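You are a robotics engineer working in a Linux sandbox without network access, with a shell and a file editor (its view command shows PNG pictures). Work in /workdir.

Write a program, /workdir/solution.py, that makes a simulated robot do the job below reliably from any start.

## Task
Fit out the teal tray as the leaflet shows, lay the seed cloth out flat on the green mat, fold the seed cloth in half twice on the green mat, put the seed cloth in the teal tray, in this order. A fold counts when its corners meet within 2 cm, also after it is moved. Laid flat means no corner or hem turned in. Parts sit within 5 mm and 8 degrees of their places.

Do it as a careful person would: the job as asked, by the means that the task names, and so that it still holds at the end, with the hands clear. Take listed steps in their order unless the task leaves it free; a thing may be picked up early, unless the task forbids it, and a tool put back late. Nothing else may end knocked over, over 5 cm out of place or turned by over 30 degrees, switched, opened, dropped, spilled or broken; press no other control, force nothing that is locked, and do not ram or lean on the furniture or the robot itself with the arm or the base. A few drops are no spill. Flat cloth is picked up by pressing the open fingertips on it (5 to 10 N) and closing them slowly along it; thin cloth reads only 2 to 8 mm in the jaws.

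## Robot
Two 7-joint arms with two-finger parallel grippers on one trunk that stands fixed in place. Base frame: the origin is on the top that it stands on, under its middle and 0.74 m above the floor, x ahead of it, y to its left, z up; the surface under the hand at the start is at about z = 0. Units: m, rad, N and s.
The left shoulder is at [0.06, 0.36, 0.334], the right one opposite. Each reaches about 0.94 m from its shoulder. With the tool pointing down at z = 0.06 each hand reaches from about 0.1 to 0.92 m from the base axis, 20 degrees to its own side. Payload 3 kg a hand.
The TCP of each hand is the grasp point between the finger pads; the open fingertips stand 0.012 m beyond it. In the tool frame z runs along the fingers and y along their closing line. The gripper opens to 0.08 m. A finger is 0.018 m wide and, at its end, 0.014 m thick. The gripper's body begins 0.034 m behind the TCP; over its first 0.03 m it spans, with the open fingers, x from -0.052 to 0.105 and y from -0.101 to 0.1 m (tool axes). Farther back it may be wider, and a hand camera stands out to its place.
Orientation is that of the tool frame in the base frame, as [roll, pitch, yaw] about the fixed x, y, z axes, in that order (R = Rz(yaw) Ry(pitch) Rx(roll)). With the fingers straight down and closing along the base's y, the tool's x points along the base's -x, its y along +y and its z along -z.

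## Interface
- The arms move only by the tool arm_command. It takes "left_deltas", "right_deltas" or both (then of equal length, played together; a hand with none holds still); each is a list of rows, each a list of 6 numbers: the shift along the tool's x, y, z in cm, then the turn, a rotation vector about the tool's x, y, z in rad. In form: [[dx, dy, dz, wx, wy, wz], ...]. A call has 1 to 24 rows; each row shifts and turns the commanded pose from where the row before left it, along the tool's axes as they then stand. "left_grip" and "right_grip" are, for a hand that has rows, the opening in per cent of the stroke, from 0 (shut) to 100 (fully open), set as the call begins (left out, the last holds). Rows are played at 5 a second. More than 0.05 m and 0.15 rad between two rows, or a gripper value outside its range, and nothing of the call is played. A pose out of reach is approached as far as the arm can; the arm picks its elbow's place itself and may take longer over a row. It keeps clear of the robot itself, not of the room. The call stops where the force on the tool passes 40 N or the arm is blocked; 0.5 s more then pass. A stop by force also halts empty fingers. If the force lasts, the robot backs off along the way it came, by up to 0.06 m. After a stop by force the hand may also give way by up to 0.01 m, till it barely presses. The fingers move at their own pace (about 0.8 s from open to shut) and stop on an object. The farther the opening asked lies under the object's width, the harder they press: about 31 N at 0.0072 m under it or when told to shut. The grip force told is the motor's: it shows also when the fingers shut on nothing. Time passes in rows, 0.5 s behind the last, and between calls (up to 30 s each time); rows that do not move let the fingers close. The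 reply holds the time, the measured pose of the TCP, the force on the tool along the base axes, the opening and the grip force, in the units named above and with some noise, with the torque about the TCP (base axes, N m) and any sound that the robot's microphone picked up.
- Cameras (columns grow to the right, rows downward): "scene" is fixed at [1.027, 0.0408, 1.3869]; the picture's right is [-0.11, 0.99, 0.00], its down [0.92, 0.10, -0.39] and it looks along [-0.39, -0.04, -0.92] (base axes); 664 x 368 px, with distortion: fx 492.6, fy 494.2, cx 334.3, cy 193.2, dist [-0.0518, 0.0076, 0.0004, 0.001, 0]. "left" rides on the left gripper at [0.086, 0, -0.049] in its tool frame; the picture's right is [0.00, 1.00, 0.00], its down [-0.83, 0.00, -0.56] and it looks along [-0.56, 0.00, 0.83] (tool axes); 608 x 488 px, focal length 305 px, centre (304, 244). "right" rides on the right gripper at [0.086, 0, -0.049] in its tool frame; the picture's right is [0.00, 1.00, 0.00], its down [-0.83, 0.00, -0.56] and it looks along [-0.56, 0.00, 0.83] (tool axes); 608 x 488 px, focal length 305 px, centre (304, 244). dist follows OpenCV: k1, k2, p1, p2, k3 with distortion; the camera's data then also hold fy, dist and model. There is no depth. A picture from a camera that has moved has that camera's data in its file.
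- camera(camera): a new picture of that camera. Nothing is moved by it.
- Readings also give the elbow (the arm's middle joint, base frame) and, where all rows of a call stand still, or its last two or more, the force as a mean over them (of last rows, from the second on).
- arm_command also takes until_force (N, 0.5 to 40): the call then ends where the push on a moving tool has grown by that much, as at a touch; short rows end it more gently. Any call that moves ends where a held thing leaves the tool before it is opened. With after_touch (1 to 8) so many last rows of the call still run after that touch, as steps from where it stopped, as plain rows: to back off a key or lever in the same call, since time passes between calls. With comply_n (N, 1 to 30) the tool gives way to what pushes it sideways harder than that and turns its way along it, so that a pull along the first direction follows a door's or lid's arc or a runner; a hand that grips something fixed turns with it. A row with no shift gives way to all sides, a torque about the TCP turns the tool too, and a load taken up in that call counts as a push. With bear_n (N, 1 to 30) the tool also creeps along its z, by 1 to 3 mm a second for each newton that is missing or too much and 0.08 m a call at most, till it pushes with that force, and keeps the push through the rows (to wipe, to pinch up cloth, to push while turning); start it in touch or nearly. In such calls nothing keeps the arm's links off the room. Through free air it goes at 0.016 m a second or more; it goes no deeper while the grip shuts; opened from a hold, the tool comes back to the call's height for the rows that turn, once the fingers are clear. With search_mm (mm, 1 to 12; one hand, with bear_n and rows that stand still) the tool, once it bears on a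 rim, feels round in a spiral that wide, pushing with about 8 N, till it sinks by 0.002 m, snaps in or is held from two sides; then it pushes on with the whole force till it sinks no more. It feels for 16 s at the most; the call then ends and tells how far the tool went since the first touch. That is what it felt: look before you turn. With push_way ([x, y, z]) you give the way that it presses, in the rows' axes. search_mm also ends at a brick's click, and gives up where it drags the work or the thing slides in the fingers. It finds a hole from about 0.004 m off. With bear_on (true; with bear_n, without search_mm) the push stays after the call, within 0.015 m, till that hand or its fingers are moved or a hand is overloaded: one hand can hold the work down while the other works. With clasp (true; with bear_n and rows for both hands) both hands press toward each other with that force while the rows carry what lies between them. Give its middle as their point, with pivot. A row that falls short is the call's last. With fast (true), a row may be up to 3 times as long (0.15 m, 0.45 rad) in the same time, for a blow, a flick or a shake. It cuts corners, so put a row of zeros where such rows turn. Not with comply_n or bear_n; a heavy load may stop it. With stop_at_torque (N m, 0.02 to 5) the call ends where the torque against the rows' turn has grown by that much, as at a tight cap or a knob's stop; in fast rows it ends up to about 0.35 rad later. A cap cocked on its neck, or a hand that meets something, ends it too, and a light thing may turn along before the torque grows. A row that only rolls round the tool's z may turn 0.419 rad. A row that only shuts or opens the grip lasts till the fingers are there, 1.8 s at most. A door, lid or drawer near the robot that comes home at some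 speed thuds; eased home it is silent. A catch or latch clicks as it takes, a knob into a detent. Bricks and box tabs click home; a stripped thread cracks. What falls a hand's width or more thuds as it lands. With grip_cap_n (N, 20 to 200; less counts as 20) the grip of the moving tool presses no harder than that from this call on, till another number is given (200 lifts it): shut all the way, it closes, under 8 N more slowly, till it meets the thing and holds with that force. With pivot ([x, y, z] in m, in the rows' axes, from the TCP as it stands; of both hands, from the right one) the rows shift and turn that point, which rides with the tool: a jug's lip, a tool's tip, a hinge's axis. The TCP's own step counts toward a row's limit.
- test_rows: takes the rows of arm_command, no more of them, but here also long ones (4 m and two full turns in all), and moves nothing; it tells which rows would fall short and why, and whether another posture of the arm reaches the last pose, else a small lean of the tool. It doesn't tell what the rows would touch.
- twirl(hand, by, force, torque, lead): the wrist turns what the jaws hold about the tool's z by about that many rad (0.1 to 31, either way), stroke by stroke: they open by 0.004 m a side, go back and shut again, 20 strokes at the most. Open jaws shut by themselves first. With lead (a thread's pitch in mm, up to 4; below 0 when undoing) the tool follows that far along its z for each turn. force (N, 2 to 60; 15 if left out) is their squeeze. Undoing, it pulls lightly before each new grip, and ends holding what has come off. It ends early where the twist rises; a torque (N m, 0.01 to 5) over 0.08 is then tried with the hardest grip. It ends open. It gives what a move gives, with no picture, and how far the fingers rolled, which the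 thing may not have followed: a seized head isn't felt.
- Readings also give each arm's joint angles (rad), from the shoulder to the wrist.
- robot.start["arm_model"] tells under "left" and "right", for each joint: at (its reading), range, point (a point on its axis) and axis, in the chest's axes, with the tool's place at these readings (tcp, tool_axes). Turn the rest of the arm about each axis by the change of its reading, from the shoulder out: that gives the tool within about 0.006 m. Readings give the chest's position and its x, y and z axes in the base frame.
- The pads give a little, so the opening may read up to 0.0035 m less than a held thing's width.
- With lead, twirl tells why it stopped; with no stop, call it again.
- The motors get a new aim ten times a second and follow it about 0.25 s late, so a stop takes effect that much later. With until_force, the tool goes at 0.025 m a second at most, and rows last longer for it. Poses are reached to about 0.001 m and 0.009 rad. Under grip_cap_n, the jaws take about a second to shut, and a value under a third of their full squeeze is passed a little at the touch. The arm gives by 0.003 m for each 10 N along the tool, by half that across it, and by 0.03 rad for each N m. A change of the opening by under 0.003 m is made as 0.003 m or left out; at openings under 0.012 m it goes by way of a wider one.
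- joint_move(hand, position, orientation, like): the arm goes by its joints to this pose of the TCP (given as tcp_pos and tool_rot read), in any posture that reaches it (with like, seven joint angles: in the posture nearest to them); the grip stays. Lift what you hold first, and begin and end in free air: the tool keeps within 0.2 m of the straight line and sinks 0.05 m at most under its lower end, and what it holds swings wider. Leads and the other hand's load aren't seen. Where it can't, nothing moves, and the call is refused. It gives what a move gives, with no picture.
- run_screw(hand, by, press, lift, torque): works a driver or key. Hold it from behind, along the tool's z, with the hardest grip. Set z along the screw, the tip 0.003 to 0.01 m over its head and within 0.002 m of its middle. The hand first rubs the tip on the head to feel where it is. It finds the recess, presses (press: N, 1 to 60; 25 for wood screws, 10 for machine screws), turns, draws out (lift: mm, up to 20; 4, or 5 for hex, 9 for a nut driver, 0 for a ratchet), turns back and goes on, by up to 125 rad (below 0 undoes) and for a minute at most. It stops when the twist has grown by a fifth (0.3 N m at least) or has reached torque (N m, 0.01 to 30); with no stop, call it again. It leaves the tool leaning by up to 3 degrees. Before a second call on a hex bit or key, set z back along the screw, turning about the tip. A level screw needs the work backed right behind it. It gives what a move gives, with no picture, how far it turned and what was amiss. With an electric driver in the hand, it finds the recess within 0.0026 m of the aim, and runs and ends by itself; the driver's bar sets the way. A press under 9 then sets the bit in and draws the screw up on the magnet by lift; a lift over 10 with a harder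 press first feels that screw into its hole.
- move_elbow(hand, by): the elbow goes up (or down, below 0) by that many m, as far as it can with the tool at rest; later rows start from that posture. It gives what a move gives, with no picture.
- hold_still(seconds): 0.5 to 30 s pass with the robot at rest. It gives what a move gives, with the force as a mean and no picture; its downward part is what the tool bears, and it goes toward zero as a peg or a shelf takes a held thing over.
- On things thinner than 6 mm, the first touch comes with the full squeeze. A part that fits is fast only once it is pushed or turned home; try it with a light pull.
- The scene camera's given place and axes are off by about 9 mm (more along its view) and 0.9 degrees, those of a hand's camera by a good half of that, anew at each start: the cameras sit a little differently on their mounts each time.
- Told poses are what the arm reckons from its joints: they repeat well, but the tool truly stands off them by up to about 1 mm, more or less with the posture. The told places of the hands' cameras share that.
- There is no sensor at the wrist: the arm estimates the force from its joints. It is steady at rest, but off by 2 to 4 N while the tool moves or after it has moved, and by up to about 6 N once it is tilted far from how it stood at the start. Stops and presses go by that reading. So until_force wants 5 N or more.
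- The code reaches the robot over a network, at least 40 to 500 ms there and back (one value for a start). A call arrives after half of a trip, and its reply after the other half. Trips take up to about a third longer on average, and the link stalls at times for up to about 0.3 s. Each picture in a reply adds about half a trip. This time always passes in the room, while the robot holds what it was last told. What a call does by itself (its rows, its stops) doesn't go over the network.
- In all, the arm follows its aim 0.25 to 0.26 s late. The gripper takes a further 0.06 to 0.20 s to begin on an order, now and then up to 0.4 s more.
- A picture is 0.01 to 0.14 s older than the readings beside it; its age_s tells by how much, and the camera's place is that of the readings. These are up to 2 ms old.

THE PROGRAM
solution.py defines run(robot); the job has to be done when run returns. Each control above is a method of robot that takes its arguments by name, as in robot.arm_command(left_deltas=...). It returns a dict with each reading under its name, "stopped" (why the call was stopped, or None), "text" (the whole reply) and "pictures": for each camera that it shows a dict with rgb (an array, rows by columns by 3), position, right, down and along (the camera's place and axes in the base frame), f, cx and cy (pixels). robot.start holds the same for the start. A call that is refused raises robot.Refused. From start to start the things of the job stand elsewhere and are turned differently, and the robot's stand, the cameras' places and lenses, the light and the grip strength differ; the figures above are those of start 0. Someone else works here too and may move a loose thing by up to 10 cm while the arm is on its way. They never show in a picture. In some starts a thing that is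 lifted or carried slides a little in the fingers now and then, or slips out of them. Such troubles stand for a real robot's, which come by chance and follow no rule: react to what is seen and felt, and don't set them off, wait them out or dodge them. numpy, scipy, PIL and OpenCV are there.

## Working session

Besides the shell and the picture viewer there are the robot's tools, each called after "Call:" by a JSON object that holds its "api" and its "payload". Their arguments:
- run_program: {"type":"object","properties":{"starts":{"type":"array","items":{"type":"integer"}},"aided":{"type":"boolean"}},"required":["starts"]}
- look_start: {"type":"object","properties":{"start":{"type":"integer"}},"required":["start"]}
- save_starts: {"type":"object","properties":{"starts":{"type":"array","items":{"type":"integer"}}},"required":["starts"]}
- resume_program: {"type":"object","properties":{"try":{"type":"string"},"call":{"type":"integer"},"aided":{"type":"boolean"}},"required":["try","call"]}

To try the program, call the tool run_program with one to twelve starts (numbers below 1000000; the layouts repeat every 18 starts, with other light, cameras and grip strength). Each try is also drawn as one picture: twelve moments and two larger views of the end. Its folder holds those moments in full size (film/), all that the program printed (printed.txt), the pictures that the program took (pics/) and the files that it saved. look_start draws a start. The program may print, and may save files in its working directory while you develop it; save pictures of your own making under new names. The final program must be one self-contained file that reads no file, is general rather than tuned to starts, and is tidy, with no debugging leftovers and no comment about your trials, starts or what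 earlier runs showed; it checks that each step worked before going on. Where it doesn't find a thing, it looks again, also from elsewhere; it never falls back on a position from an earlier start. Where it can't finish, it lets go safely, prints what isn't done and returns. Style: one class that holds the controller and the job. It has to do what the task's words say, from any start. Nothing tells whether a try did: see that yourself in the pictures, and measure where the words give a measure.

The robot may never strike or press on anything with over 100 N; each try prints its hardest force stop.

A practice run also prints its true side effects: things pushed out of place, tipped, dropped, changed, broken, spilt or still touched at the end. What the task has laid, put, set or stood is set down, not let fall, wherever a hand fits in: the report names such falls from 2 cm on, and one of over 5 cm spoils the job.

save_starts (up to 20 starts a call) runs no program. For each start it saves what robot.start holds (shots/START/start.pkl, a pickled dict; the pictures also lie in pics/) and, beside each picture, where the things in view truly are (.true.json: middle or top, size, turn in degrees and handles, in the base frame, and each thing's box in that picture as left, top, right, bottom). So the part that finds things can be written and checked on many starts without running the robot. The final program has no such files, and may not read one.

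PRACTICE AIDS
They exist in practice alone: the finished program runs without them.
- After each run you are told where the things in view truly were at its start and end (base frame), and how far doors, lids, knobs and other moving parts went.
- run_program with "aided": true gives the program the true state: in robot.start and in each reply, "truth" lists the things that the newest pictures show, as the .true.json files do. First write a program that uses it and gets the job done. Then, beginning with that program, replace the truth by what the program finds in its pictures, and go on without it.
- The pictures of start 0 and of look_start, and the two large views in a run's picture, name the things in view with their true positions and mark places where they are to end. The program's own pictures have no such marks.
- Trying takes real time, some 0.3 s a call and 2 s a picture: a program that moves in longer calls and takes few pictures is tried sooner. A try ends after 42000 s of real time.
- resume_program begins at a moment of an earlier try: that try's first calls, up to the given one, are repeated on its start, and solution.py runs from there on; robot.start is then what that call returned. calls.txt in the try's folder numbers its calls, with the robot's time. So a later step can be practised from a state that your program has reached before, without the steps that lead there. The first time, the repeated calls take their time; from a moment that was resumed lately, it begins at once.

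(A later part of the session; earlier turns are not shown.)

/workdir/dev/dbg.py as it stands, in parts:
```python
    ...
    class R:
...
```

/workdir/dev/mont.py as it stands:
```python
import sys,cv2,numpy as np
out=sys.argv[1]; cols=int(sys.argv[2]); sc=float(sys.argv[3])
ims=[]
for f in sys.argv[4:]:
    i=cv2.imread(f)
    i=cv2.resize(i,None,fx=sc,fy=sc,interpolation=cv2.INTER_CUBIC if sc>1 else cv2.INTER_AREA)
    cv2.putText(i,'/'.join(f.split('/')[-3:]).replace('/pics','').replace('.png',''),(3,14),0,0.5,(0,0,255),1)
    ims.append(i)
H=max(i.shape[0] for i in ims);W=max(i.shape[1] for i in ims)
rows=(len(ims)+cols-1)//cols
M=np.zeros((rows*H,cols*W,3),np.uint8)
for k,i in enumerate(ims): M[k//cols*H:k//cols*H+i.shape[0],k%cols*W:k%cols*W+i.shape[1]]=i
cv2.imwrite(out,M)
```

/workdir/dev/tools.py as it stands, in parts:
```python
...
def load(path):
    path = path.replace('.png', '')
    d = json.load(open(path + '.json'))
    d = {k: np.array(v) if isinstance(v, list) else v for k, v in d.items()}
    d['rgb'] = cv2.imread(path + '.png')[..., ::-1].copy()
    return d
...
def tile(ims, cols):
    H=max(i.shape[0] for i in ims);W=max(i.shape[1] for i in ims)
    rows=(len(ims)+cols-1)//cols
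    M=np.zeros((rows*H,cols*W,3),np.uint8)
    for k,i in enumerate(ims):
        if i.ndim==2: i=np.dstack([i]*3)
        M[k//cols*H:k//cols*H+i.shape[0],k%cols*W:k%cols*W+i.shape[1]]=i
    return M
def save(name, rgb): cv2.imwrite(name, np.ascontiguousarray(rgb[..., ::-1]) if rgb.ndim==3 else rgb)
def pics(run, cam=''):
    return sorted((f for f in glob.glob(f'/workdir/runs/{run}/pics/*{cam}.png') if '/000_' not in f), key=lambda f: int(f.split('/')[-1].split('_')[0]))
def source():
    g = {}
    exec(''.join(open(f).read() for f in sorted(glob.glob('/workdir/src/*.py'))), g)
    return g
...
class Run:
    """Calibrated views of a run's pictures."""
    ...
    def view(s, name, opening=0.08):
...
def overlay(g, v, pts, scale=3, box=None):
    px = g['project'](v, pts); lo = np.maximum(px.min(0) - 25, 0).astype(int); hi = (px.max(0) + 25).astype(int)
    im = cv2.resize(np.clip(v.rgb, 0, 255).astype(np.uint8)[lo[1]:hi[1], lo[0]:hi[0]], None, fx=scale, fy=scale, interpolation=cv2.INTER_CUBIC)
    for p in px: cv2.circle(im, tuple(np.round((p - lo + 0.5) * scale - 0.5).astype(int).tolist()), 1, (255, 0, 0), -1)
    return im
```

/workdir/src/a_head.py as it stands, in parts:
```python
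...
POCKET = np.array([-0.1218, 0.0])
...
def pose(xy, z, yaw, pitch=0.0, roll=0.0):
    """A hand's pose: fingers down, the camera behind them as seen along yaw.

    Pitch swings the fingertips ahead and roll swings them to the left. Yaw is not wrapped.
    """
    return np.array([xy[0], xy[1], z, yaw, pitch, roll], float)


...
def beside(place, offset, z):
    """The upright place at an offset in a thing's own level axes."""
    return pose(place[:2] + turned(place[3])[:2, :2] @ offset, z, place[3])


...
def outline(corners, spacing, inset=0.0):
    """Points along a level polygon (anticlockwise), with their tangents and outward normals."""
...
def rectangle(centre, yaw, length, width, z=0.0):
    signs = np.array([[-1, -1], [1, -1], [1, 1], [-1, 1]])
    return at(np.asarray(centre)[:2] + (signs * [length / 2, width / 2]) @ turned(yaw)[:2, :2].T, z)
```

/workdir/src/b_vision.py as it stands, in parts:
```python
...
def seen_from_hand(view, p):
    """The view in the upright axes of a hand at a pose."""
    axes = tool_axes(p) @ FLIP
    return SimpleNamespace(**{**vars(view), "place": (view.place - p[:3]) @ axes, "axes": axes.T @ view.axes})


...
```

```bash
cd /workdir; for s in 0 3 4 5 7 10; do echo == $s; sed -n '/LATHS DONE/,$p' runs/033_start$s/log.txt | cut -c1-150 | head -32; done; grep -h "TROUBLE\|SHORT\|unwind" runs/033_*/log.txt | cut -c1-200; grep -h "short" runs/033_*/log.txt | tr -d '\n'
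```

```text
== 0
LATHS DONE
   label by left -0.1
   label [ 370.4 -285.6   74.   -22.    -0.    -0. ] 1.0 [([0.371, -0.285, 0.049], 89.0, 2)]
   label [ 370.  -285.7   74.   -21.2   -0.    -0. ] 1.0 [([0.371, -0.285, 0.049], 89.0, 2)]
 389.5 lowered   l [ 370 -286   79] F[0 1 1] w79.9 g0 |  rt368
 391.2 shut      l [ 370 -285   79] F[0 0 1] w56.0 g31 |  rt370
   tray [519.9 325.7] 3.5 ([0.519, 0.326, 0.016], 94.0)
   in hand [ 1.300e+00 -1.000e-01 -5.800e+00  7.000e-01 -1.123e+02  7.000e-01] 0.74
   stayed [-2.  -0.7  1.4] 0.81
 403.5 lowered   l [398 318 101] F[0 0 0] w56.0 g31 | stopped in row 6 (left hand): the force on the tool changed by as much as was asked; the command
   short 25.2
   tray [519.9 325.8] 3.5 ([0.519, 0.326, 0.016], 94.0)
   in hand [ 1.500e+00  1.000e-01 -5.900e+00  1.600e+00 -1.076e+02  8.000e-01] 0.69
   stayed [-2.4 -0.9 -1.4] 0.78
 412.1 lowered   l [400 318 103] F[0 1 1] w56.0 g30 | stopped in row 6 (left hand): the force on the tool changed by as much as was asked; the command
   short 26.6
   tray [519.8 325.6] 3.5 ([0.519, 0.326, 0.016], 94.0)
   in hand [   1.5   -0.2   -5.6   -0.7 -104.2   -0.4] 0.73
   stayed [-2.8 -0.7  1.3] 0.81
 421.9 lowered   l [396 318  83] F[ 1 -1  2] w56.0 g31 | stopped in row 11 (left hand): the force on the tool changed by as much as was asked; the com
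   short 7.0
   label [402.4 321.1  70.   54.5   0.   -0. ] 0.48 [([0.397, 0.319, 0.053], 94.0, 0)]
{'name': 'white seed label', 'centre': [0.397, 0.319, 0.053], 'size': [0.056, 0.002, 0.082], 'yaw': 94.0, 'tilt': 0, 'foot_top_z': [0.012, 0.094]}
== 3
LATHS DONE
   label by left 0.0
   label [ 393.1 -252.    74.  -182.4    0.    -0. ] 1.0 [([0.393, -0.252, 0.049], 79.0, 2)]
   label [ 392.6 -251.8   74.  -184.3   -0.    -0. ] 1.0 [([0.393, -0.252, 0.049], 79.0, 2)]
 382.0 lowered   l [ 392 -252   79] F[0 0 0] w79.6 g0 |  rt360
 383.7 shut      l [ 392 -252   79] F[1 1 0] w55.9 g28 |  rt362
TROUBLE the tray was not found
{'name': 'white seed label', 'centre': [0.611, 0.303, 0.212], 'size': [0.056, 0.002, 0.082], 'yaw': -76.0, 'tilt': 4, 'foot_top_z': [0.171, 0.253]}
== 4
LATHS DONE
   label by left -0.1
   label [ 389.5 -229.3   74.    -0.5   -0.     0. ] 1.0 [([0.391, -0.23, 0.049], 90.0, 2)]
   label [ 389.6 -229.3   74.    -2.4   -0.     0. ] 1.0 [([0.391, -0.23, 0.049], 90.0, 2)]
 507.1 lowered   l [ 390 -230   79] F[-3 -1  3] w79.7 g0 |  rt445
 509.2 shut      l [ 390 -230   79] F[-2 -1  1] w55.9 g37 |  rt447
   tray [527.4 372.3] 4.0 ([0.528, 0.371, 0.016], 94.0)
   in hand [-1.000e-01  3.000e-01 -5.300e+00  6.200e+00 -1.155e+02  4.400e+00] 0.87
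   stayed [ 2.8 -0.3 -5.4] 0.84
 525.4 lowered   l [407 364  83] F[-3  1  0] w55.9 g37 | stopped in row 11 (left hand): the force on the tool changed by as much as was asked; the com
   short 8.0
   tray [526.5 372.8] 3.9 ([0.527, 0.372, 0.016], 94.0)
   in hand [  -0.2    0.5   -5.3    7.3 -109.2    3.5] 0.76
   stayed [ 1.7 -0.4 -3.2] 1.0
 537.0 lowered   l [407 364 102] F[-2  0  1] w55.9 g37 | stopped in row 5 (left hand): the force on the tool changed by as much as was asked; the comm
   short 27.3
   tray [526.2 372.4] 3.9 ([0.527, 0.372, 0.016], 94.0)
   in hand [  -0.5    0.5   -5.6    3.6 -109.     1.1] 0.74
   stayed [ 2.  -0.4 -5.6] 1.0
 548.6 lowered   l [404 364 102] F[-2  0  2] w55.9 g37 | stopped in row 6 (left hand): the force on the tool changed by as much as was asked; the comm
   short 26.8
   tray [526.7 372.5] 3.9 ([0.527, 0.372, 0.016], 94.0)
   in hand [  -0.2    0.5   -5.8    4.2 -112.6    1. ] 0.8
   stayed [1.8 0.2 0.9] 1.0
 561.1 lowered   l [405 363  83] F[-1  0  1] w55.9 g37 | stopped in row 11 (left hand): the force on the tool changed by as much as was asked; the com
   short 7.6
   label [403.7 364.   70.   71.1   0.   -0. ] 0.54 [([0.406, 0.364, 0.053], 94.0, 1)]
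{'name': 'white seed label', 'centre': [0.405, 0.364, 0.053], 'size': [0.056, 0.002, 0.082], 'yaw': 94.0, 'tilt': 1, 'foot_top_z': [0.012, 0.094]}
== 5
LATHS DONE
   label by right -0.2
   label [ 356.1 -365.4   74.  -107.1   -0.    -0. ] 1.0 [([0.357, -0.366, 0.049], 84.0, 2)]
   label [ 356.  -365.    74.  -108.4   -0.    -0. ] 1.0 [([0.357, -0.366, 0.049], 84.0, 2)]
 401.2 lowered   r [ 358 -365   80] F[0 0 3] w80.0 g0 |  rt374
 402.9 shut      r [ 358 -365   80] F[0 0 3] w56.0 g41 |  rt377
   tray [514.5 224.9] -6.9 ([0.515, 0.224, 0.016], 83.0)
   in hand [-3.000e-01  2.000e-01 -6.100e+00 -6.600e+00 -2.077e+02 -4.100e+00] 0.53
   stayed [-0.  -0.4 -4.9] 0.6
 418.1 lowered   r [393 239  85] F[ 0 -1  2] w56.0 g41 | stopped in row 12 (right hand): the force on the tool changed by as much as was asked; the co
   short 8.7
   tray [514.3 224.6] -6.9 ([0.514, 0.224, 0.016], 83.0)
   in hand [-5.000e-01  2.000e-01 -6.100e+00 -6.200e+00 -2.096e+02 -4.900e+00] 0.54
   stayed [-0.   0.  -2.2] 0.45
 428.7 lowered   r [397 240 104] F[-2 -1  4] w56.0 g41 | stopped in row 6 (right hand): the force on the tool changed by as much as was asked; the com
   short 27.7
   tray [513.5 224.7] -6.8 ([0.514, 0.224, 0.016], 83.0)
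   in hand [  -0.7    0.3   -5.9   -6.5 -204.8   -3.6] 0.8
   stayed [0.  0.1 0.6] 0.4
 438.5 lowered   r [393 238  85] F[-1  1  3] w56.0 g41 | stopped in row 11 (right hand): the force on the tool changed by as much as was asked; the co
   short 9.0
   tray [513.3 224. ] -6.6 ([0.514, 0.224, 0.016], 83.0)
   in hand [-7.000e-01  2.000e-01 -6.000e+00 -6.400e+00 -2.093e+02 -3.700e+00] 0.54
   stayed [ 0.   0.  -3.9] 0.6
 450.1 lowered   r [394 237  84] F[-1  0  4] w56.0 g42 | stopped in row 11 (right hand): the force on the tool changed by as much as was asked; the co
   short 8.6
   tray [513.6 224.2] -6.5 ([0.514, 0.224, 0.016], 83.0)
   in hand [-8.000e-01  1.000e-01 -5.800e+00 -6.600e+00 -2.068e+02 -2.800e+00] 0.54
   stayed [-0.  -0.3 -3.4] 0.5
 460.9 lowered   r [399 238 104] F[-1  0  3] w56.0 g41 | stopped in row 6 (right hand): the force on the tool changed by as much as was asked; the com
   short 29.0
   tray [513.6 224. ] -6.6 ([0.514, 0.224, 0.016], 83.0)
== 7
LATHS DONE
   label by right -0.2
   label [ 379.2 -374.8   74.   -22.2   -0.     0. ] 1.0 [([0.381, -0.374, 0.049], 89.0, 2)]
   label [ 379.1 -374.8   74.   -22.7   -0.     0. ] 0.98 [([0.381, -0.374, 0.049], 89.0, 2)]
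 359.8 lowered   r [ 378 -374   79] F[1 1 0] w80.0 g0 |  rt344
 361.5 shut      r [ 378 -374   79] F[1 1 0] w56.2 g34 |  rt346
   tray [513.8 232. ] -2.1 ([0.515, 0.232, 0.016], 88.0)
   in hand [   2.5   -0.5   -4.5    5.8 -216.7   -1.4] 0.67
   stayed [0.  0.7 7.4] 0.6
 374.8 lowered   r [389 238  94] F[ 2  0 -2] w56.2 g35 | stopped in row 9 (right hand): the force on the tool changed by as much as was asked; the com
   short 19.3
   tray [513.2 232.6] -2.2 ([0.514, 0.232, 0.016], 88.0)
   in hand [ 2.500e+00 -1.000e-01 -4.500e+00  8.100e+00 -2.243e+02 -4.000e-01] 0.71
   stayed [0.  0.3 3. ] 0.7
 384.5 lowered   r [390 238 101] F[-1  1 -1] w56.2 g34 | stopped in row 6 (right hand): the force on the tool changed by as much as was asked; the com
   short 26.0
   tray [513.5 232.4] -2.2 ([0.514, 0.232, 0.016], 88.0)
   in hand [   2.6   -0.5   -4.8    8.2 -222.3   -0.4] 0.67
   stayed [0.  0.5 6.3] 0.6
 395.0 lowered   r [390 237  83] F[1 2 0] w56.2 g34 | stopped in row 11 (right hand): the force on the tool changed by as much as was asked; the comma
   short 8.1
   tray [513.2 232.4] -2.3 ([0.514, 0.232, 0.016], 88.0)
   in hand [ 2.200e+00 -4.000e-01 -5.200e+00  9.400e+00 -2.208e+02  1.000e-01] 0.71
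   stayed [ 0.   1.  10.7] 0.65
 405.6 lowered   r [389 238  83] F[1 1 2] w56.2 g34 | stopped in row 11 (right hand): the force on the tool changed by as much as was asked; the comma
   short 7.9
   label [391.3 237.7  70.  -34.4  -0.   -0. ] 0.44 [([0.391, 0.238, 0.053], 87.0, 2)]
{'name': 'white seed label', 'centre': [0.391, 0.238, 0.053], 'size': [0.056, 0.002, 0.082], 'yaw': 87.0, 'tilt': 2, 'foot_top_z': [0.012, 0.094]}
== 10
LATHS DONE
   label by left -0.1
   label [ 390.  -229.9   74.    -1.3   -0.    -0. ] 1.0 [([0.391, -0.23, 0.049], 90.0, 2)]
   label [ 390.  -229.5   74.    -2.3   -0.    -0. ] 1.0 [([0.391, -0.23, 0.049], 90.0, 2)]
 365.5 lowered   l [ 389 -230   79] F[-1  0  1] w80.1 g0 |  rt335
 367.3 shut      l [ 389 -230   79] F[-1  0  1] w56.1 g28 |  rt337
   tray [539.6 380.9] -0.1 ([0.54, 0.38, 0.016], 90.0)
   in hand [   4.     0.   -16.3   -2.7 -208.2    3.8] 0.44
   stayed [-0.   0.4  3.4] 0.65
 381.4 lowered   l [417 381 103] F[-1 -1  0] w56.1 g28 | stopped in row 8 (left hand): the force on the tool changed by as much as was asked; the comm
   short 16.2
   tray [539.5 381. ] -0.1 ([0.54, 0.38, 0.016], 90.0)
   in hand [   4.     0.5  -16.9   -1.  -208.1    5.1] 0.44
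   stayed [-0.   0.3  2.4] 0.65
 392.3 lowered   l [420 380 103] F[-2 -1  1] w56.1 g28 | stopped in row 9 (left hand): the force on the tool changed by as much as was asked; the comm
   short 15.5
   tray [539.6 381. ] -0.1 ([0.54, 0.38, 0.016], 90.0)
   in hand [   4.     0.7  -15.9    3.9 -204.6   13.3] 0.51
   stayed [-0.   0.   2.8] 0.65
 403.6 lowered   l [415 380  82] F[-4 -2  2] w56.1 g28 |  rt388
   short -4.8
   label [420.  381.6  70.    1.    0.   -0. ] 0.4 [([0.432, 0.381, 0.032], 90.0, 111)]
{'name': 'white seed label', 'centre': [0.432, 0.381, 0.032], 'size': [0.056, 0.002, 0.082], 'yaw': 90.0, 'tilt': 111, 'foot_top_z': [0.016, 0.048]}
TROUBLE a lath could not be taken
   unwind right [ 0.73 -0.31 -0.56  2.43 -0.36  1.04 -1.18] [ 0.18 -0.27 -0.03  2.44 -0.18  1.   -1.32] [ 1. -0.  0.  0.  1.  4.]
   unwind left [ 0.76 -0.26 -0.71  2.44 -0.26  1.11 -0.17] [ 0.04 -0.2  -0.01  2.44 -0.08  1.09 -0.32] [-0.  0. -0. -2. -3.  0.]
   unwind left [ 0.52 -0.27 -0.55  2.5  -0.37  0.91 -1.35] [ 0.25 -0.24 -0.28  2.5  -0.28  0.89 -1.42] [ 0. -0.  0. -0.  3. -2.]
   unwind left [ 0.42 -0.27 -0.57  2.5  -0.38  0.88 -1.46] [ 0.   -0.22 -0.16  2.5  -0.25  0.86 -1.56] [ 0. -0.  0.  1. -2. -0.]
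   unwind right [-1.3  -0.93  1.31  2.36  0.78  1.41 -0.88] [ 0.16 -0.18  0.01  2.42 -0.05  1.09 -0.2 ] [ 0. -0. -0. -2.  3.  1.]
   unwind right [ 0.72  0.   -0.57  2.31 -0.06  0.74 -2.61] [ 0.72  0.01 -0.57  2.31 -0.07  0.74 -2.6 ] [ 0.  0. -0. -3. -3.  2.]
   unwind right [ 0.98 -0.31 -0.9   2.43 -0.33  1.13 -0.09] [ 0.07 -0.2  -0.01  2.44 -0.08  1.08 -0.3 ] [ 0. -0.  0. -1.  3.  1.]
TROUBLE the tray was not found
TROUBLE the tray was not found
TROUBLE the tray was not found
   unwind left [ 0.46 -0.26 -0.6   2.49 -0.39  0.89 -1.45] [ 0.02 -0.22 -0.18  2.5  -0.25  0.86 -1.56] [ 0.  0.  0. -1. -0.  0.]
   unwind left [ 0.67 -0.26 -0.72  2.44 -0.29  1.1  -0.26] [-0.04 -0.2  -0.03  2.44 -0.11  1.07 -0.41] [-0.  0. -0.  1.  3. -1.]
TROUBLE a lath could not be taken
   unwind left [ 0.52 -0.24 -0.58  2.44 -0.24  1.09 -0.3 ] [-0.04 -0.19 -0.03  2.44 -0.11  1.08 -0.41] [-0. -0. -0.  3. -2.  1.]
   unwind right [ 0.78 -0.29 -0.67  2.48 -0.41  0.95 -1.18] [ 0.37 -0.24 -0.27  2.5  -0.27  0.91 -1.28] [-0.  0.  0. -4. -3. -2.]
   unwind left [ 0.79 -0.26 -0.59  2.48 -0.36  0.94 -1.13] [ 0.41 -0.21 -0.22  2.48 -0.25  0.92 -1.22] [ 0.  0. -0. -3. -2.  2.]
TROUBLE the tray was not found
TROUBLE a lath could not be taken
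   unwind left [ 1.13 -0.2  -0.62  2.22 -0.27  1.16 -0.93] [ 0.49 -0.15 -0.01  2.22 -0.15  1.15 -1.03] [-0.  0. -0. -1. -0. -0.]
TROUBLE the label would not go into the pocket
   unwind left [ 0.9  -0.19 -0.64  2.39 -0.15  1.11 -0.03] [ 0.26 -0.15 -0.    2.39 -0.03  1.1  -0.13] [ 0. -0. -0. -1. -4. -4.]
   unwind right [ 0.53 -0.01 -0.57  2.33 -0.06  0.72 -2.81] [ 0.52 -0.01 -0.58  2.33 -0.06  0.72 -2.81] [-1. -0. -0.  2. -5.  1.]
   unwind right [ 0.84 -0.33 -0.98  2.42 -0.41  1.13 -0.26] [-0.09 -0.18 -0.07  2.43 -0.14  1.06 -0.48] [ 1.  0. -0.  2.  1. -4.]
   unwind right [ 0.48 -0.26 -0.72  2.47 -0.42  0.88 -1.52] [ 0.01 -0.2  -0.25  2.48 -0.26  0.84 -1.63] [-0.  1. -0. -2. -0.  2.]
   short -0.1   short 0.1   short -0.4   short 4.9   short 25.2   short 26.6   short 7.0   short 0.2   short -0.6   short -2.2   short 0.1   short 16.2   short 15.5   short -4.8   short 0.6   short 1.0   short 0.8   short -0.2   short 0.7   short 0.9   short 1.1   short 0.9   short 8.0   short 27.3   short 26.8   short 7.6   short 1.4   short 1.7   short 1.0   short 1.3   short 8.7   short 27.7   short 9.0   short 8.6   short 29.0   short 28.8   short -0.6   short -0.4   short -0.7   short 1.0   short 19.3   short 26.0   short 8.1   short 7.9
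```

View /workdir/runs/033_start0/film.png

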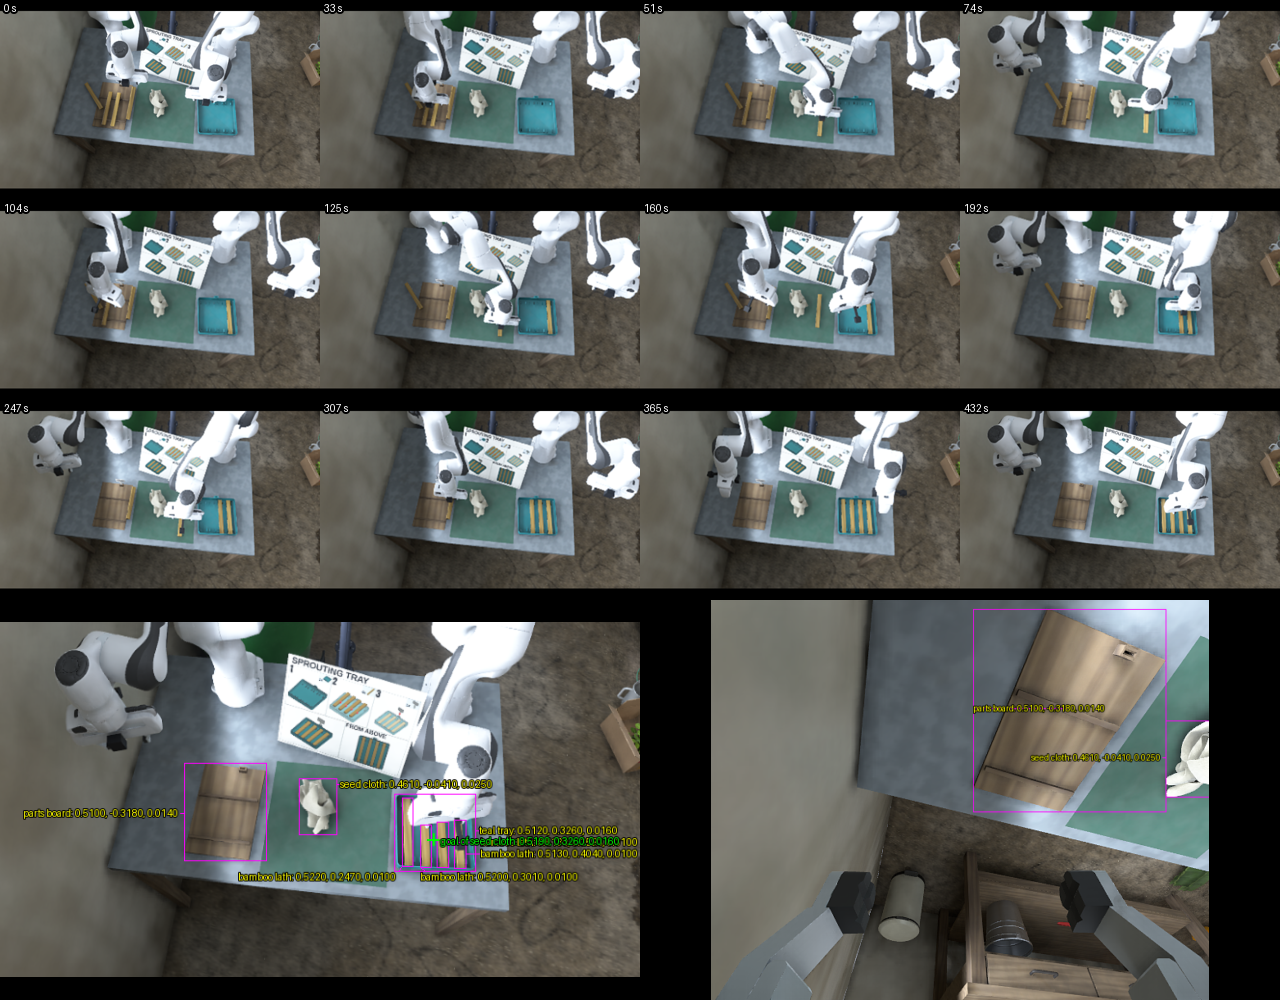

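```bash
cd /workdir; grep -B7 "TROUBLE a lath\|TROUBLE the tray" runs/033_*/log.txt | cut -c10-150 | grep -v "lifted" | head -70; python3 - <<'P'
import sys; sys.path.insert(0,'dev')
from tools import *
import os
L=[]
for s,c,ks in ((0,'left',(-8,-7)),(10,'left',(-8,-7)),(5,'right',(-2,-1)),(3,'left',(-4,)),(4,'left',(-9,)),(0,'left',(-2,))):
    for k in ks: L.append(pics(f'033_start{s}',c)[k])
os.system('python3 dev/mont.py v/a.png 3 0.8 '+' '.join(L))
P
```

```text
start0/log.txt- 114.1 lowered   r [ 568 -341   29] F[-1  0  2] w46.1 g0 |  rt114
start0/log.txt- 115.2 shut      r [ 568 -340   29] F[-1 -1  2] w23.2 g32 |  rt115
start0/log.txt-   stage [0.554 0.11  0.006 0.    0.    0.   ] [0.584 0.11  0.015 0.    0.    0.   ]
start0/log.txt- 125.1 lowered   r [584 112  14] F[0 0 0] w23.2 g31 |  rt125
start0/log.txt-   hover left [3.6 0.9 2.7] 0.68 bite 9.0 open 46 s 40
start0/log.txt- 142.0 lowered   l [519 110  24] F[0 1 0] w46.1 g0 | stopped in row 7 (left hand): the force on the tool changed by as much as
start0/log.txt:TROUBLE a lath could not be taken

start3/log.txt- 320.5 lowered   l [505 256  18] F[ 1 -1  1] w23.1 g28 | stopped in row 10 (left hand): the force on the tool changed by as mu
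start3/log.txt-   short -0.2
start3/log.txt- 334.0 round board [ 0.526 -0.305 -0.    -0.185] rt315
start3/log.txt-     lath [574. 400.  10.] [-12.  -0.   3.] None
start3/log.txt-     lath [564. 350.  10.] [-12.  -0.  -3.] None
start3/log.txt-     lath [552. 299.   9.] [-12.  -1. -13.] None
start3/log.txt-     lath [543. 247.  11.] [-11.  -1. -26.] None
start3/log.txt:TROUBLE the tray was not found
start3/log.txt- 347.8 round board [ 0.525 -0.304  0.004 -0.185] rt332
start3/log.txt-     lath [576. 400.  10.] [-12.   1.  11.] None
start3/log.txt-     lath [564. 350.  10.] [-12.  -1.   5.] None
start3/log.txt-     lath [552. 300.  12.] [-12.   0. -13.] None
start3/log.txt-     lath [545. 249.  16.] [-11.  -1. -27.] None
start3/log.txt:TROUBLE the tray was not found

start3/log.txt-     lath [542. 248.  11.] [-12.  -1.  -0.] -0.078
start3/log.txt-LATHS DONE
start3/log.txt-   label by left 0.0
start3/log.txt-   label [ 393.1 -252.    74.  -182.4    0.    -0. ] 1.0 [([0.393, -0.252, 0.049], 79.0, 2)]
start3/log.txt-   label [ 392.6 -251.8   74.  -184.3   -0.    -0. ] 1.0 [([0.393, -0.252, 0.049], 79.0, 2)]
start3/log.txt- 382.0 lowered   l [ 392 -252   79] F[0 0 0] w79.6 g0 |  rt360
start3/log.txt- 383.7 shut      l [ 392 -252   79] F[1 1 0] w55.9 g28 |  rt362
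start3/log.txt:TROUBLE the tray was not found

start4/log.txt-     lath [526. 398.  10.] [  4.   0. -19.] 0.026
start4/log.txt-     lath [522. 451.   9.] [4. 0. 2.] 0.078
start4/log.txt-     lath [ 355. -232.   10.] [-86.   0.  24.] None
start4/log.txt-     lath [530. 346.   9.] [  4.   0. -18.] -0.026
start4/log.txt-   hover right [-0.6 -4.1 -2.7] 0.52 bite 6.0 open 36 s -90
start4/log.txt- 363.8 lowered   r [ 343 -146   24] F[1 1 1] w36.2 g0 | stopped in row 7 (right hand): the force on the tool changed by as muc
start4/log.txt- 365.3 shut      r [ 342 -146   24] F[1 0 2] w0.0 g27 |  rt323
start4/log.txt:TROUBLE a lath could not be taken

start5/log.txt- 317.9 lowered   l [464 154  18] F[-1  2  0] w23.2 g41 | stopped in row 10 (left hand): the force on the tool changed by as mu
start5/log.txt-   short 1.3
start5/log.txt- 331.2 round board [ 0.491 -0.41   0.004 -0.109] rt316
start5/log.txt-     lath [522. 302.  10.] [-7. -0.  4.] None
start5/log.txt-     lath [517. 251.  10.] [-7. -0. -4.] None
start5/log.txt-     lath [511. 198.  10.] [-7. -1. -6.] None
start5/log.txt-     lath [504. 147.  12.] [ -7.   0. -25.] None
start5/log.txt:TROUBLE the tray was not found

start5/log.txt-     lath [522. 303.   9.] [-7. -0.  4.] 0.078
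start5/log.txt-     lath [516. 251.  11.] [-7. -1.  4.] 0.026
start5/log.txt-     lath [510. 199.  12.] [ -7.  -0. -11.] -0.026
start5/log.txt-     lath [504. 148.  25.] [-6. -8. -7.] None
start5/log.txt-   hover left [147.7 -18.9 -17.4] 0.23 bite 9.0 open 32 s 0
start5/log.txt- 365.6 lowered   l [651 129  35] F[-3  0  0] w31.6 g0 |  rt345
start5/log.txt- 366.8 shut      l [651 129  35] F[-3  0  0] w0.0 g32 |  rt345
start5/log.txt:TROUBLE a lath could not be taken
```

View /workdir/v/a.png

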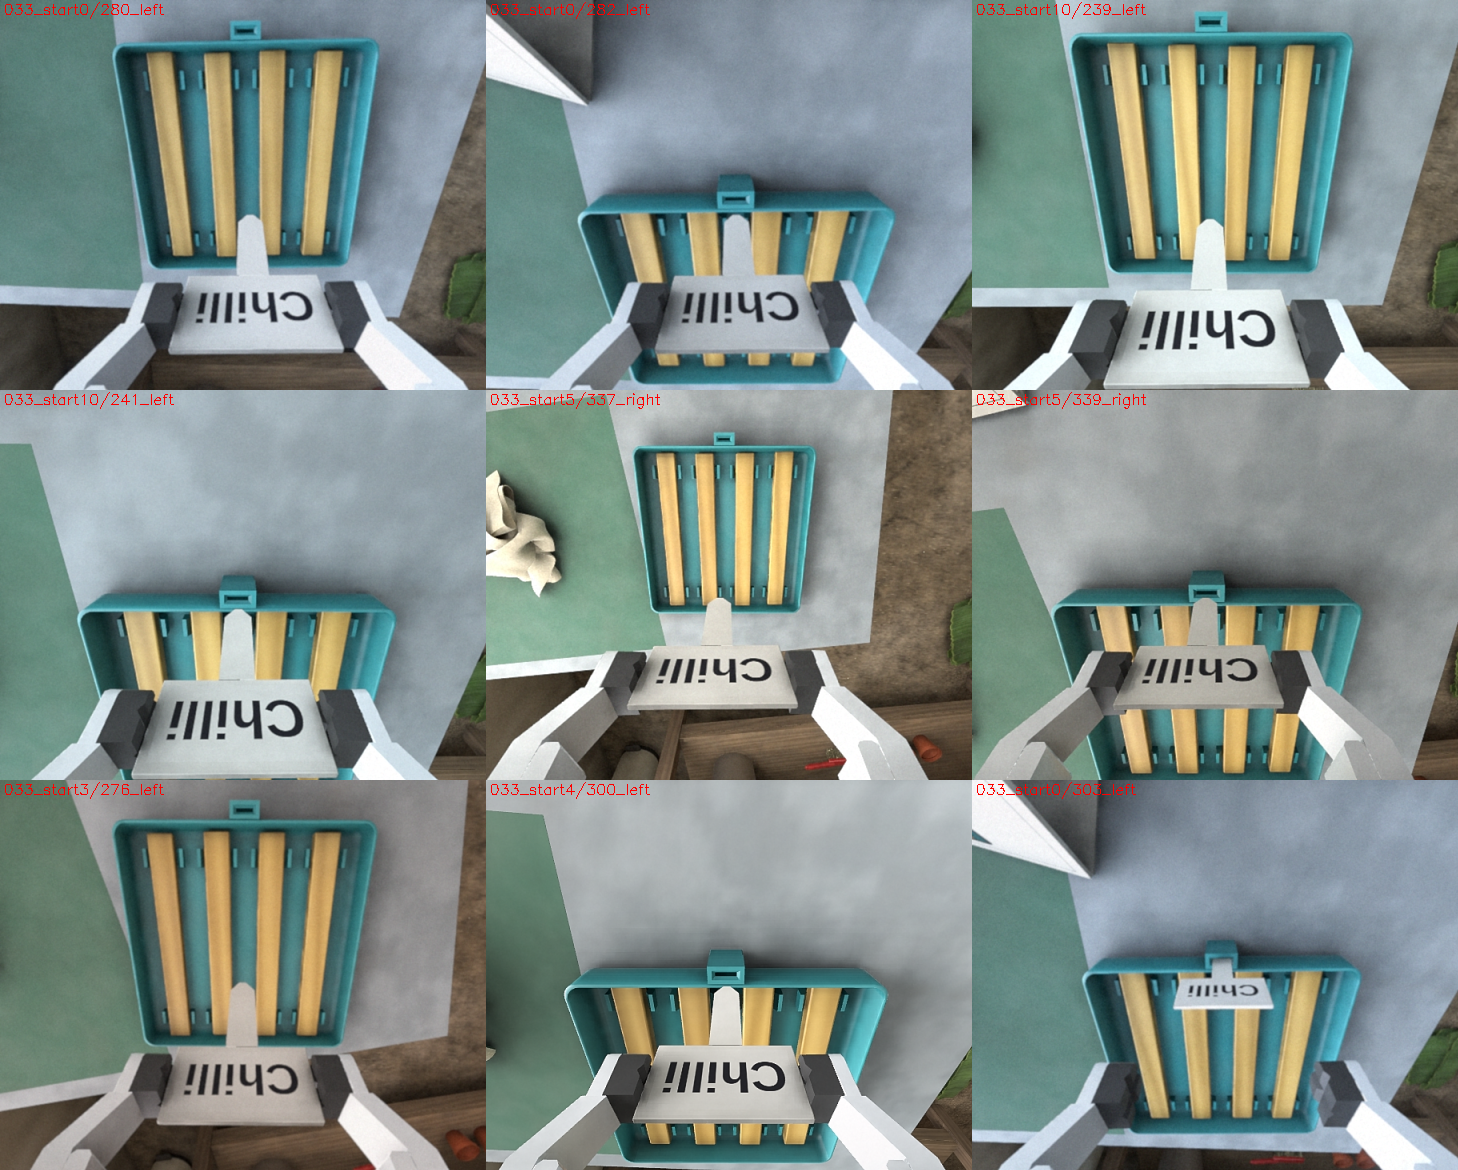

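```bash
cd /workdir; cat > dev/t_pk.py <<'E'
import sys,time; sys.path.insert(0,'/workdir/dev')
from tools import *
g=source(); globals().update({k:v for k,v in g.items() if not k.startswith('__')})
ims=[]
for s,c,tr in ((0,'left',(0.519,0.326,3.5)),(4,'left',(0.5275,0.3715,3.9)),(5,'right',(0.5145,0.224,-6.8)),(7,'right',(0.5145,0.232,-2.2)),(10,'left',(0.54,0.38,0))):
    run=f'033_start{s}'; R=Run(run,g); tray=pose(tr[:2],0.0155,np.radians(tr[2]))
    fs=[f for f in pics(run,c)[-16:] if 0.14<load(f)['position'][2]<0.19 and load(f)['position'][1]>0.15]
    v=R.view(fs[0],0.056)
    P=beside(tray,POCKET,0.033)
    pts=np.vstack([outline(rectangle(P,P[3],0.0027,0.0145,0.033),5)[0], outline(rectangle(P,P[3],0.014,0.026,0.033),8)[0]])
    h=seen_from_hand(v,v.tcp)
    im=overlay(g,v,np.vstack([pts,P[:3]+[0.035,0,0]]),5); ims.append(im); print(s,np.round(v.tcp,3),v.f)
save('v/a.png',tile(ims,3))
E
python3 dev/t_pk.py
```

```text
0 [ 0.398  0.318  0.122  0.062 -0.113 -0.004] 304.9
4 [ 0.406  0.363  0.121  0.066 -0.114  0.   ] 304.9
5 [ 0.399  0.238  0.121 -0.116 -0.211  0.006] 304.9
7 [ 0.394  0.237  0.121 -0.047 -0.22  -0.002] 304.9Traceback (most recent call last):
  File "/workdir/dev/t_pk.py", line 8, in <module>
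    v=R.view(fs[0],0.056)
             ~~^^^
IndexError: list index out of range
```

View /workdir/v/a.png

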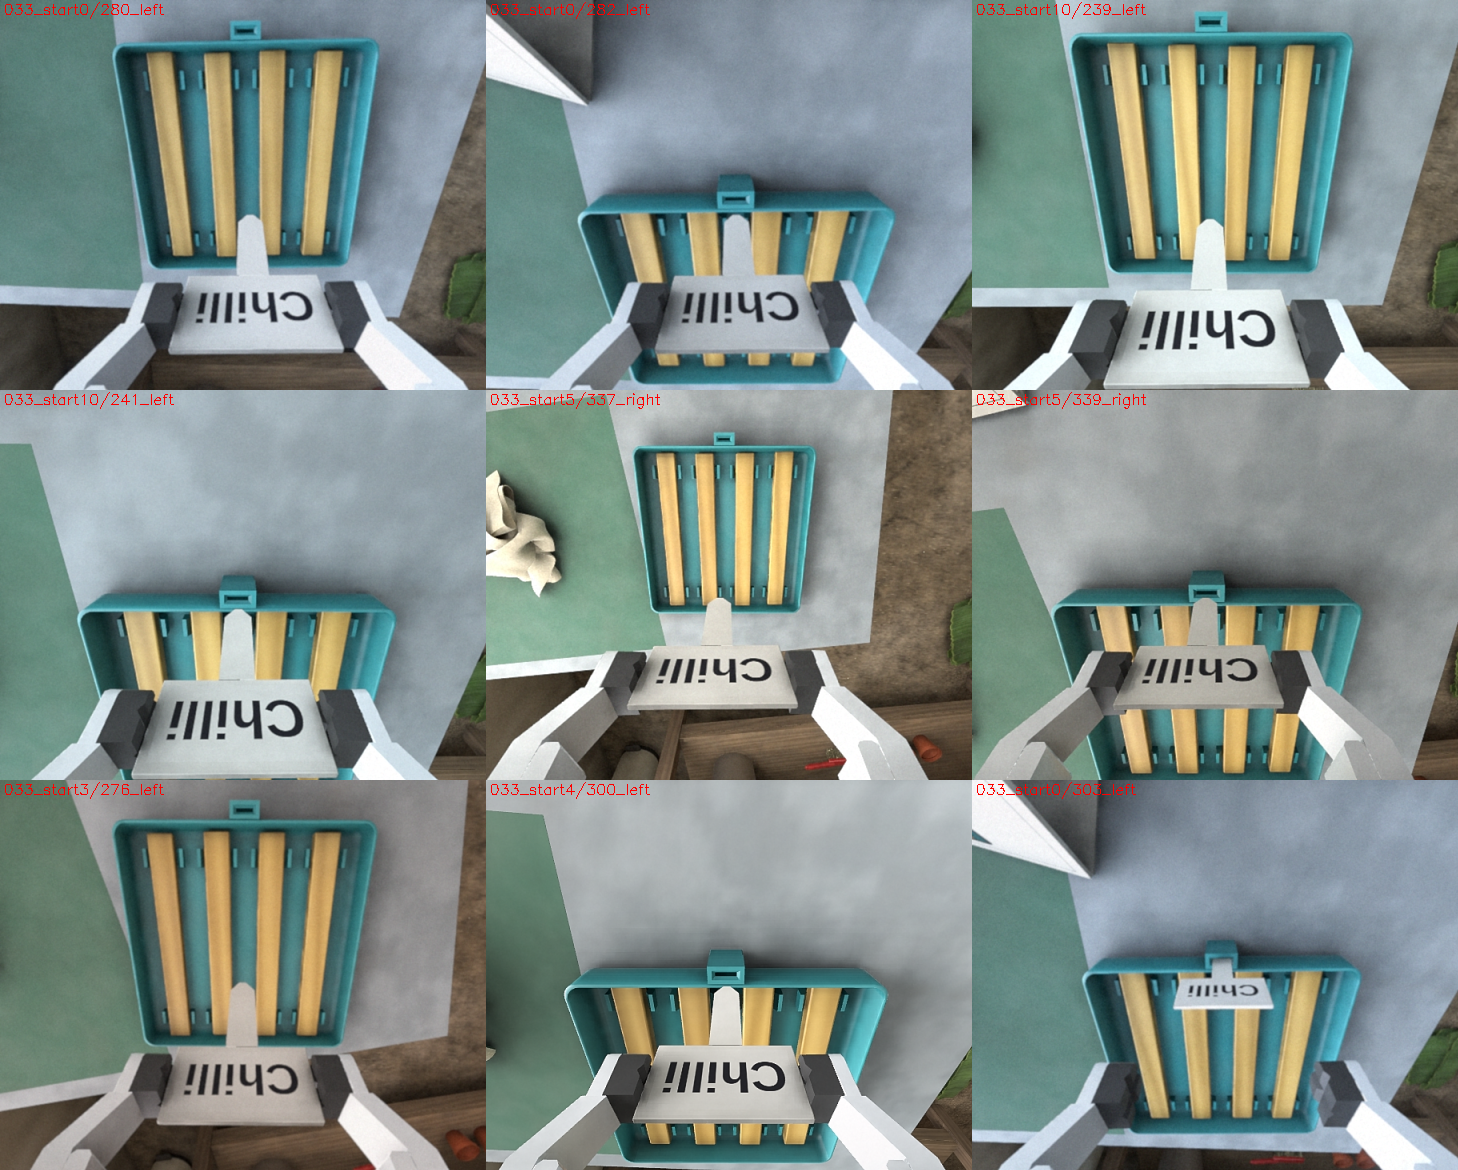

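```bash
cd /workdir; sed -i "s/<0.19 and/<0.205 and/" dev/t_pk.py; python3 dev/t_pk.py
```

```text
0 [ 0.398  0.318  0.122  0.062 -0.113 -0.004] 304.9
4 [ 0.406  0.363  0.121  0.066 -0.114  0.   ] 304.9
5 [ 0.394  0.239  0.125 -0.112 -0.194  0.003] 304.9
7 [ 0.39   0.237  0.124 -0.045 -0.218  0.003] 304.9
10 [ 0.416  0.381  0.131  0.    -0.202  0.002] 304.9
```

View /workdir/v/a.png

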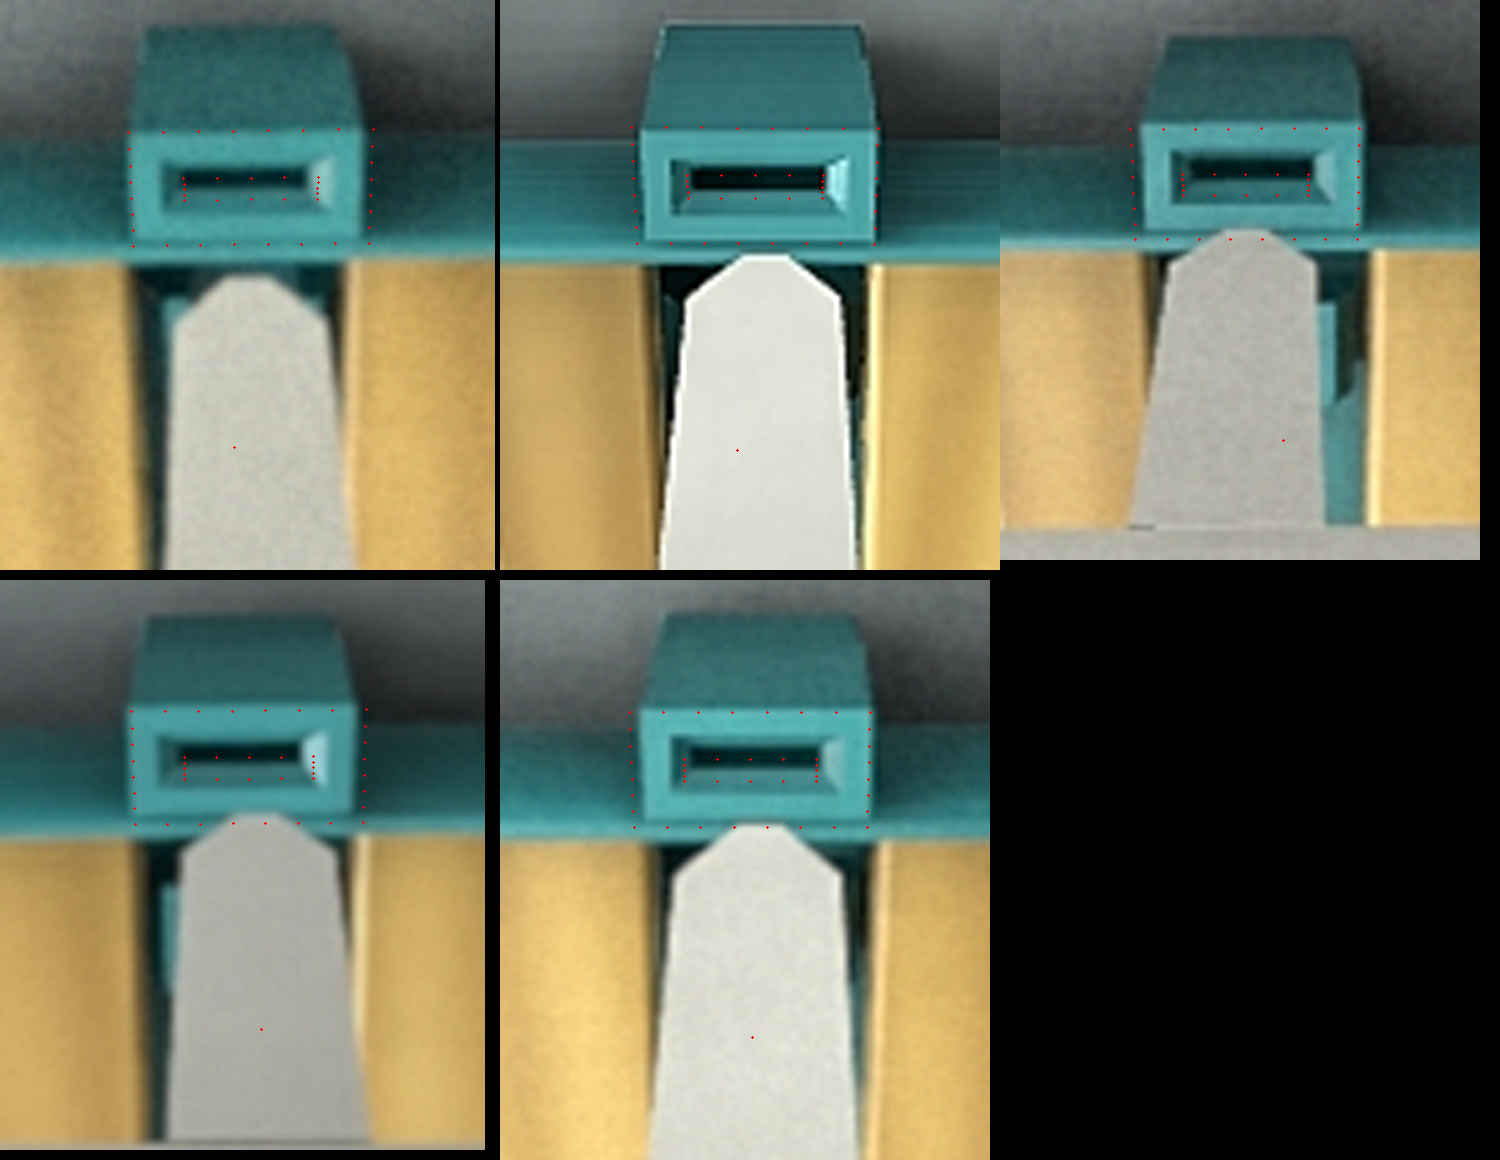

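```bash
cd /workdir; ls shots | tr '\n' ' '; python3 - <<'P'
import pickle,glob,numpy as np
from scipy.spatial.transform import Rotation as R
for f in sorted(glob.glob('shots/*/start.pkl'),key=lambda f:int(f.split('/')[1])):
    d=pickle.load(open(f,'rb')); out=[]
    for h in ('left','right'):
        A=R.from_euler('xyz',d[h+'_tool_rot']).as_matrix(); p=d['pictures'][h]
        out.append((np.round((np.array(p['position'])-d[h+'_tcp_pos'])@A*1000).tolist(), np.round(np.array(p['along'])@A,2).tolist(), round(p['f']), p['rgb'].shape[:2], p.get('dist') is not None))
    print(f.split('/')[1],*out)
P
```

```text
0 1 10 11 12 13 14 15 16 17 2 3 4 5 6 7 8 9 0 ([87.0, -0.0, -48.0], [-0.56, -0.0, 0.83], 305, (488, 608), False) ([84.0, 0.0, -49.0], [-0.56, -0.0, 0.83], 305, (488, 608), False)
1 ([86.0, -0.0, -48.0], [-0.56, -0.0, 0.83], 305, (488, 608), False) ([84.0, -0.0, -50.0], [-0.56, -0.0, 0.83], 305, (488, 608), False)
2 ([86.0, -0.0, -48.0], [-0.56, 0.0, 0.83], 305, (488, 608), False) ([84.0, 0.0, -50.0], [-0.56, -0.0, 0.83], 305, (488, 608), False)
3 ([86.0, -0.0, -48.0], [-0.56, 0.0, 0.83], 305, (488, 608), False) ([84.0, 0.0, -49.0], [-0.56, 0.0, 0.83], 305, (488, 608), False)
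4 ([87.0, -0.0, -48.0], [-0.56, 0.0, 0.83], 305, (488, 608), False) ([84.0, -0.0, -50.0], [-0.56, 0.0, 0.83], 305, (488, 608), False)
5 ([87.0, -0.0, -48.0], [-0.56, 0.0, 0.83], 305, (488, 608), False) ([84.0, 0.0, -50.0], [-0.56, 0.0, 0.83], 305, (488, 608), False)
6 ([86.0, -0.0, -48.0], [-0.56, 0.0, 0.83], 305, (488, 608), False) ([84.0, 0.0, -50.0], [-0.56, -0.0, 0.83], 305, (488, 608), False)
7 ([86.0, -0.0, -48.0], [-0.56, -0.0, 0.83], 305, (488, 608), False) ([84.0, 0.0, -50.0], [-0.56, -0.0, 0.83], 305, (488, 608), False)
8 ([86.0, -0.0, -48.0], [-0.56, 0.0, 0.83], 305, (488, 608), False) ([84.0, 0.0, -50.0], [-0.56, 0.0, 0.83], 305, (488, 608), False)
9 ([86.0, -1.0, -48.0], [-0.56, 0.0, 0.83], 305, (488, 608), False) ([84.0, -0.0, -49.0], [-0.56, -0.0, 0.83], 305, (488, 608), False)
10 ([86.0, -0.0, -48.0], [-0.56, -0.0, 0.83], 305, (488, 608), False) ([84.0, -0.0, -50.0], [-0.56, 0.0, 0.83], 305, (488, 608), False)
11 ([86.0, -0.0, -48.0], [-0.56, -0.0, 0.83], 305, (488, 608), False) ([84.0, 0.0, -50.0], [-0.56, -0.0, 0.83], 305, (488, 608), False)
12 ([86.0, -0.0, -48.0], [-0.56, 0.0, 0.83], 305, (488, 608), False) ([82.0, 0.0, -47.0], [-0.56, 0.0, 0.83], 305, (488, 608), False)
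13 ([87.0, -0.0, -48.0], [-0.56, -0.0, 0.83], 305, (488, 608), False) ([84.0, 0.0, -50.0], [-0.56, -0.0, 0.83], 305, (488, 608), False)
14 ([87.0, -0.0, -48.0], [-0.56, 0.0, 0.83], 305, (488, 608), False) ([84.0, 0.0, -50.0], [-0.56, -0.0, 0.83], 305, (488, 608), False)
15 ([86.0, -0.0, -49.0], [-0.56, -0.0, 0.83], 305, (488, 608), False) ([84.0, 0.0, -49.0], [-0.56, -0.0, 0.83], 305, (488, 608), False)
16 ([86.0, -0.0, -48.0], [-0.56, 0.0, 0.83], 305, (488, 608), False) ([84.0, -0.0, -50.0], [-0.56, 0.0, 0.83], 305, (488, 608), False)
17 ([86.0, -0.0, -48.0], [-0.56, -0.0, 0.83], 305, (488, 608), False) ([84.0, 0.0, -50.0], [-0.56, -0.0, 0.83], 305, (488, 608), False)
```

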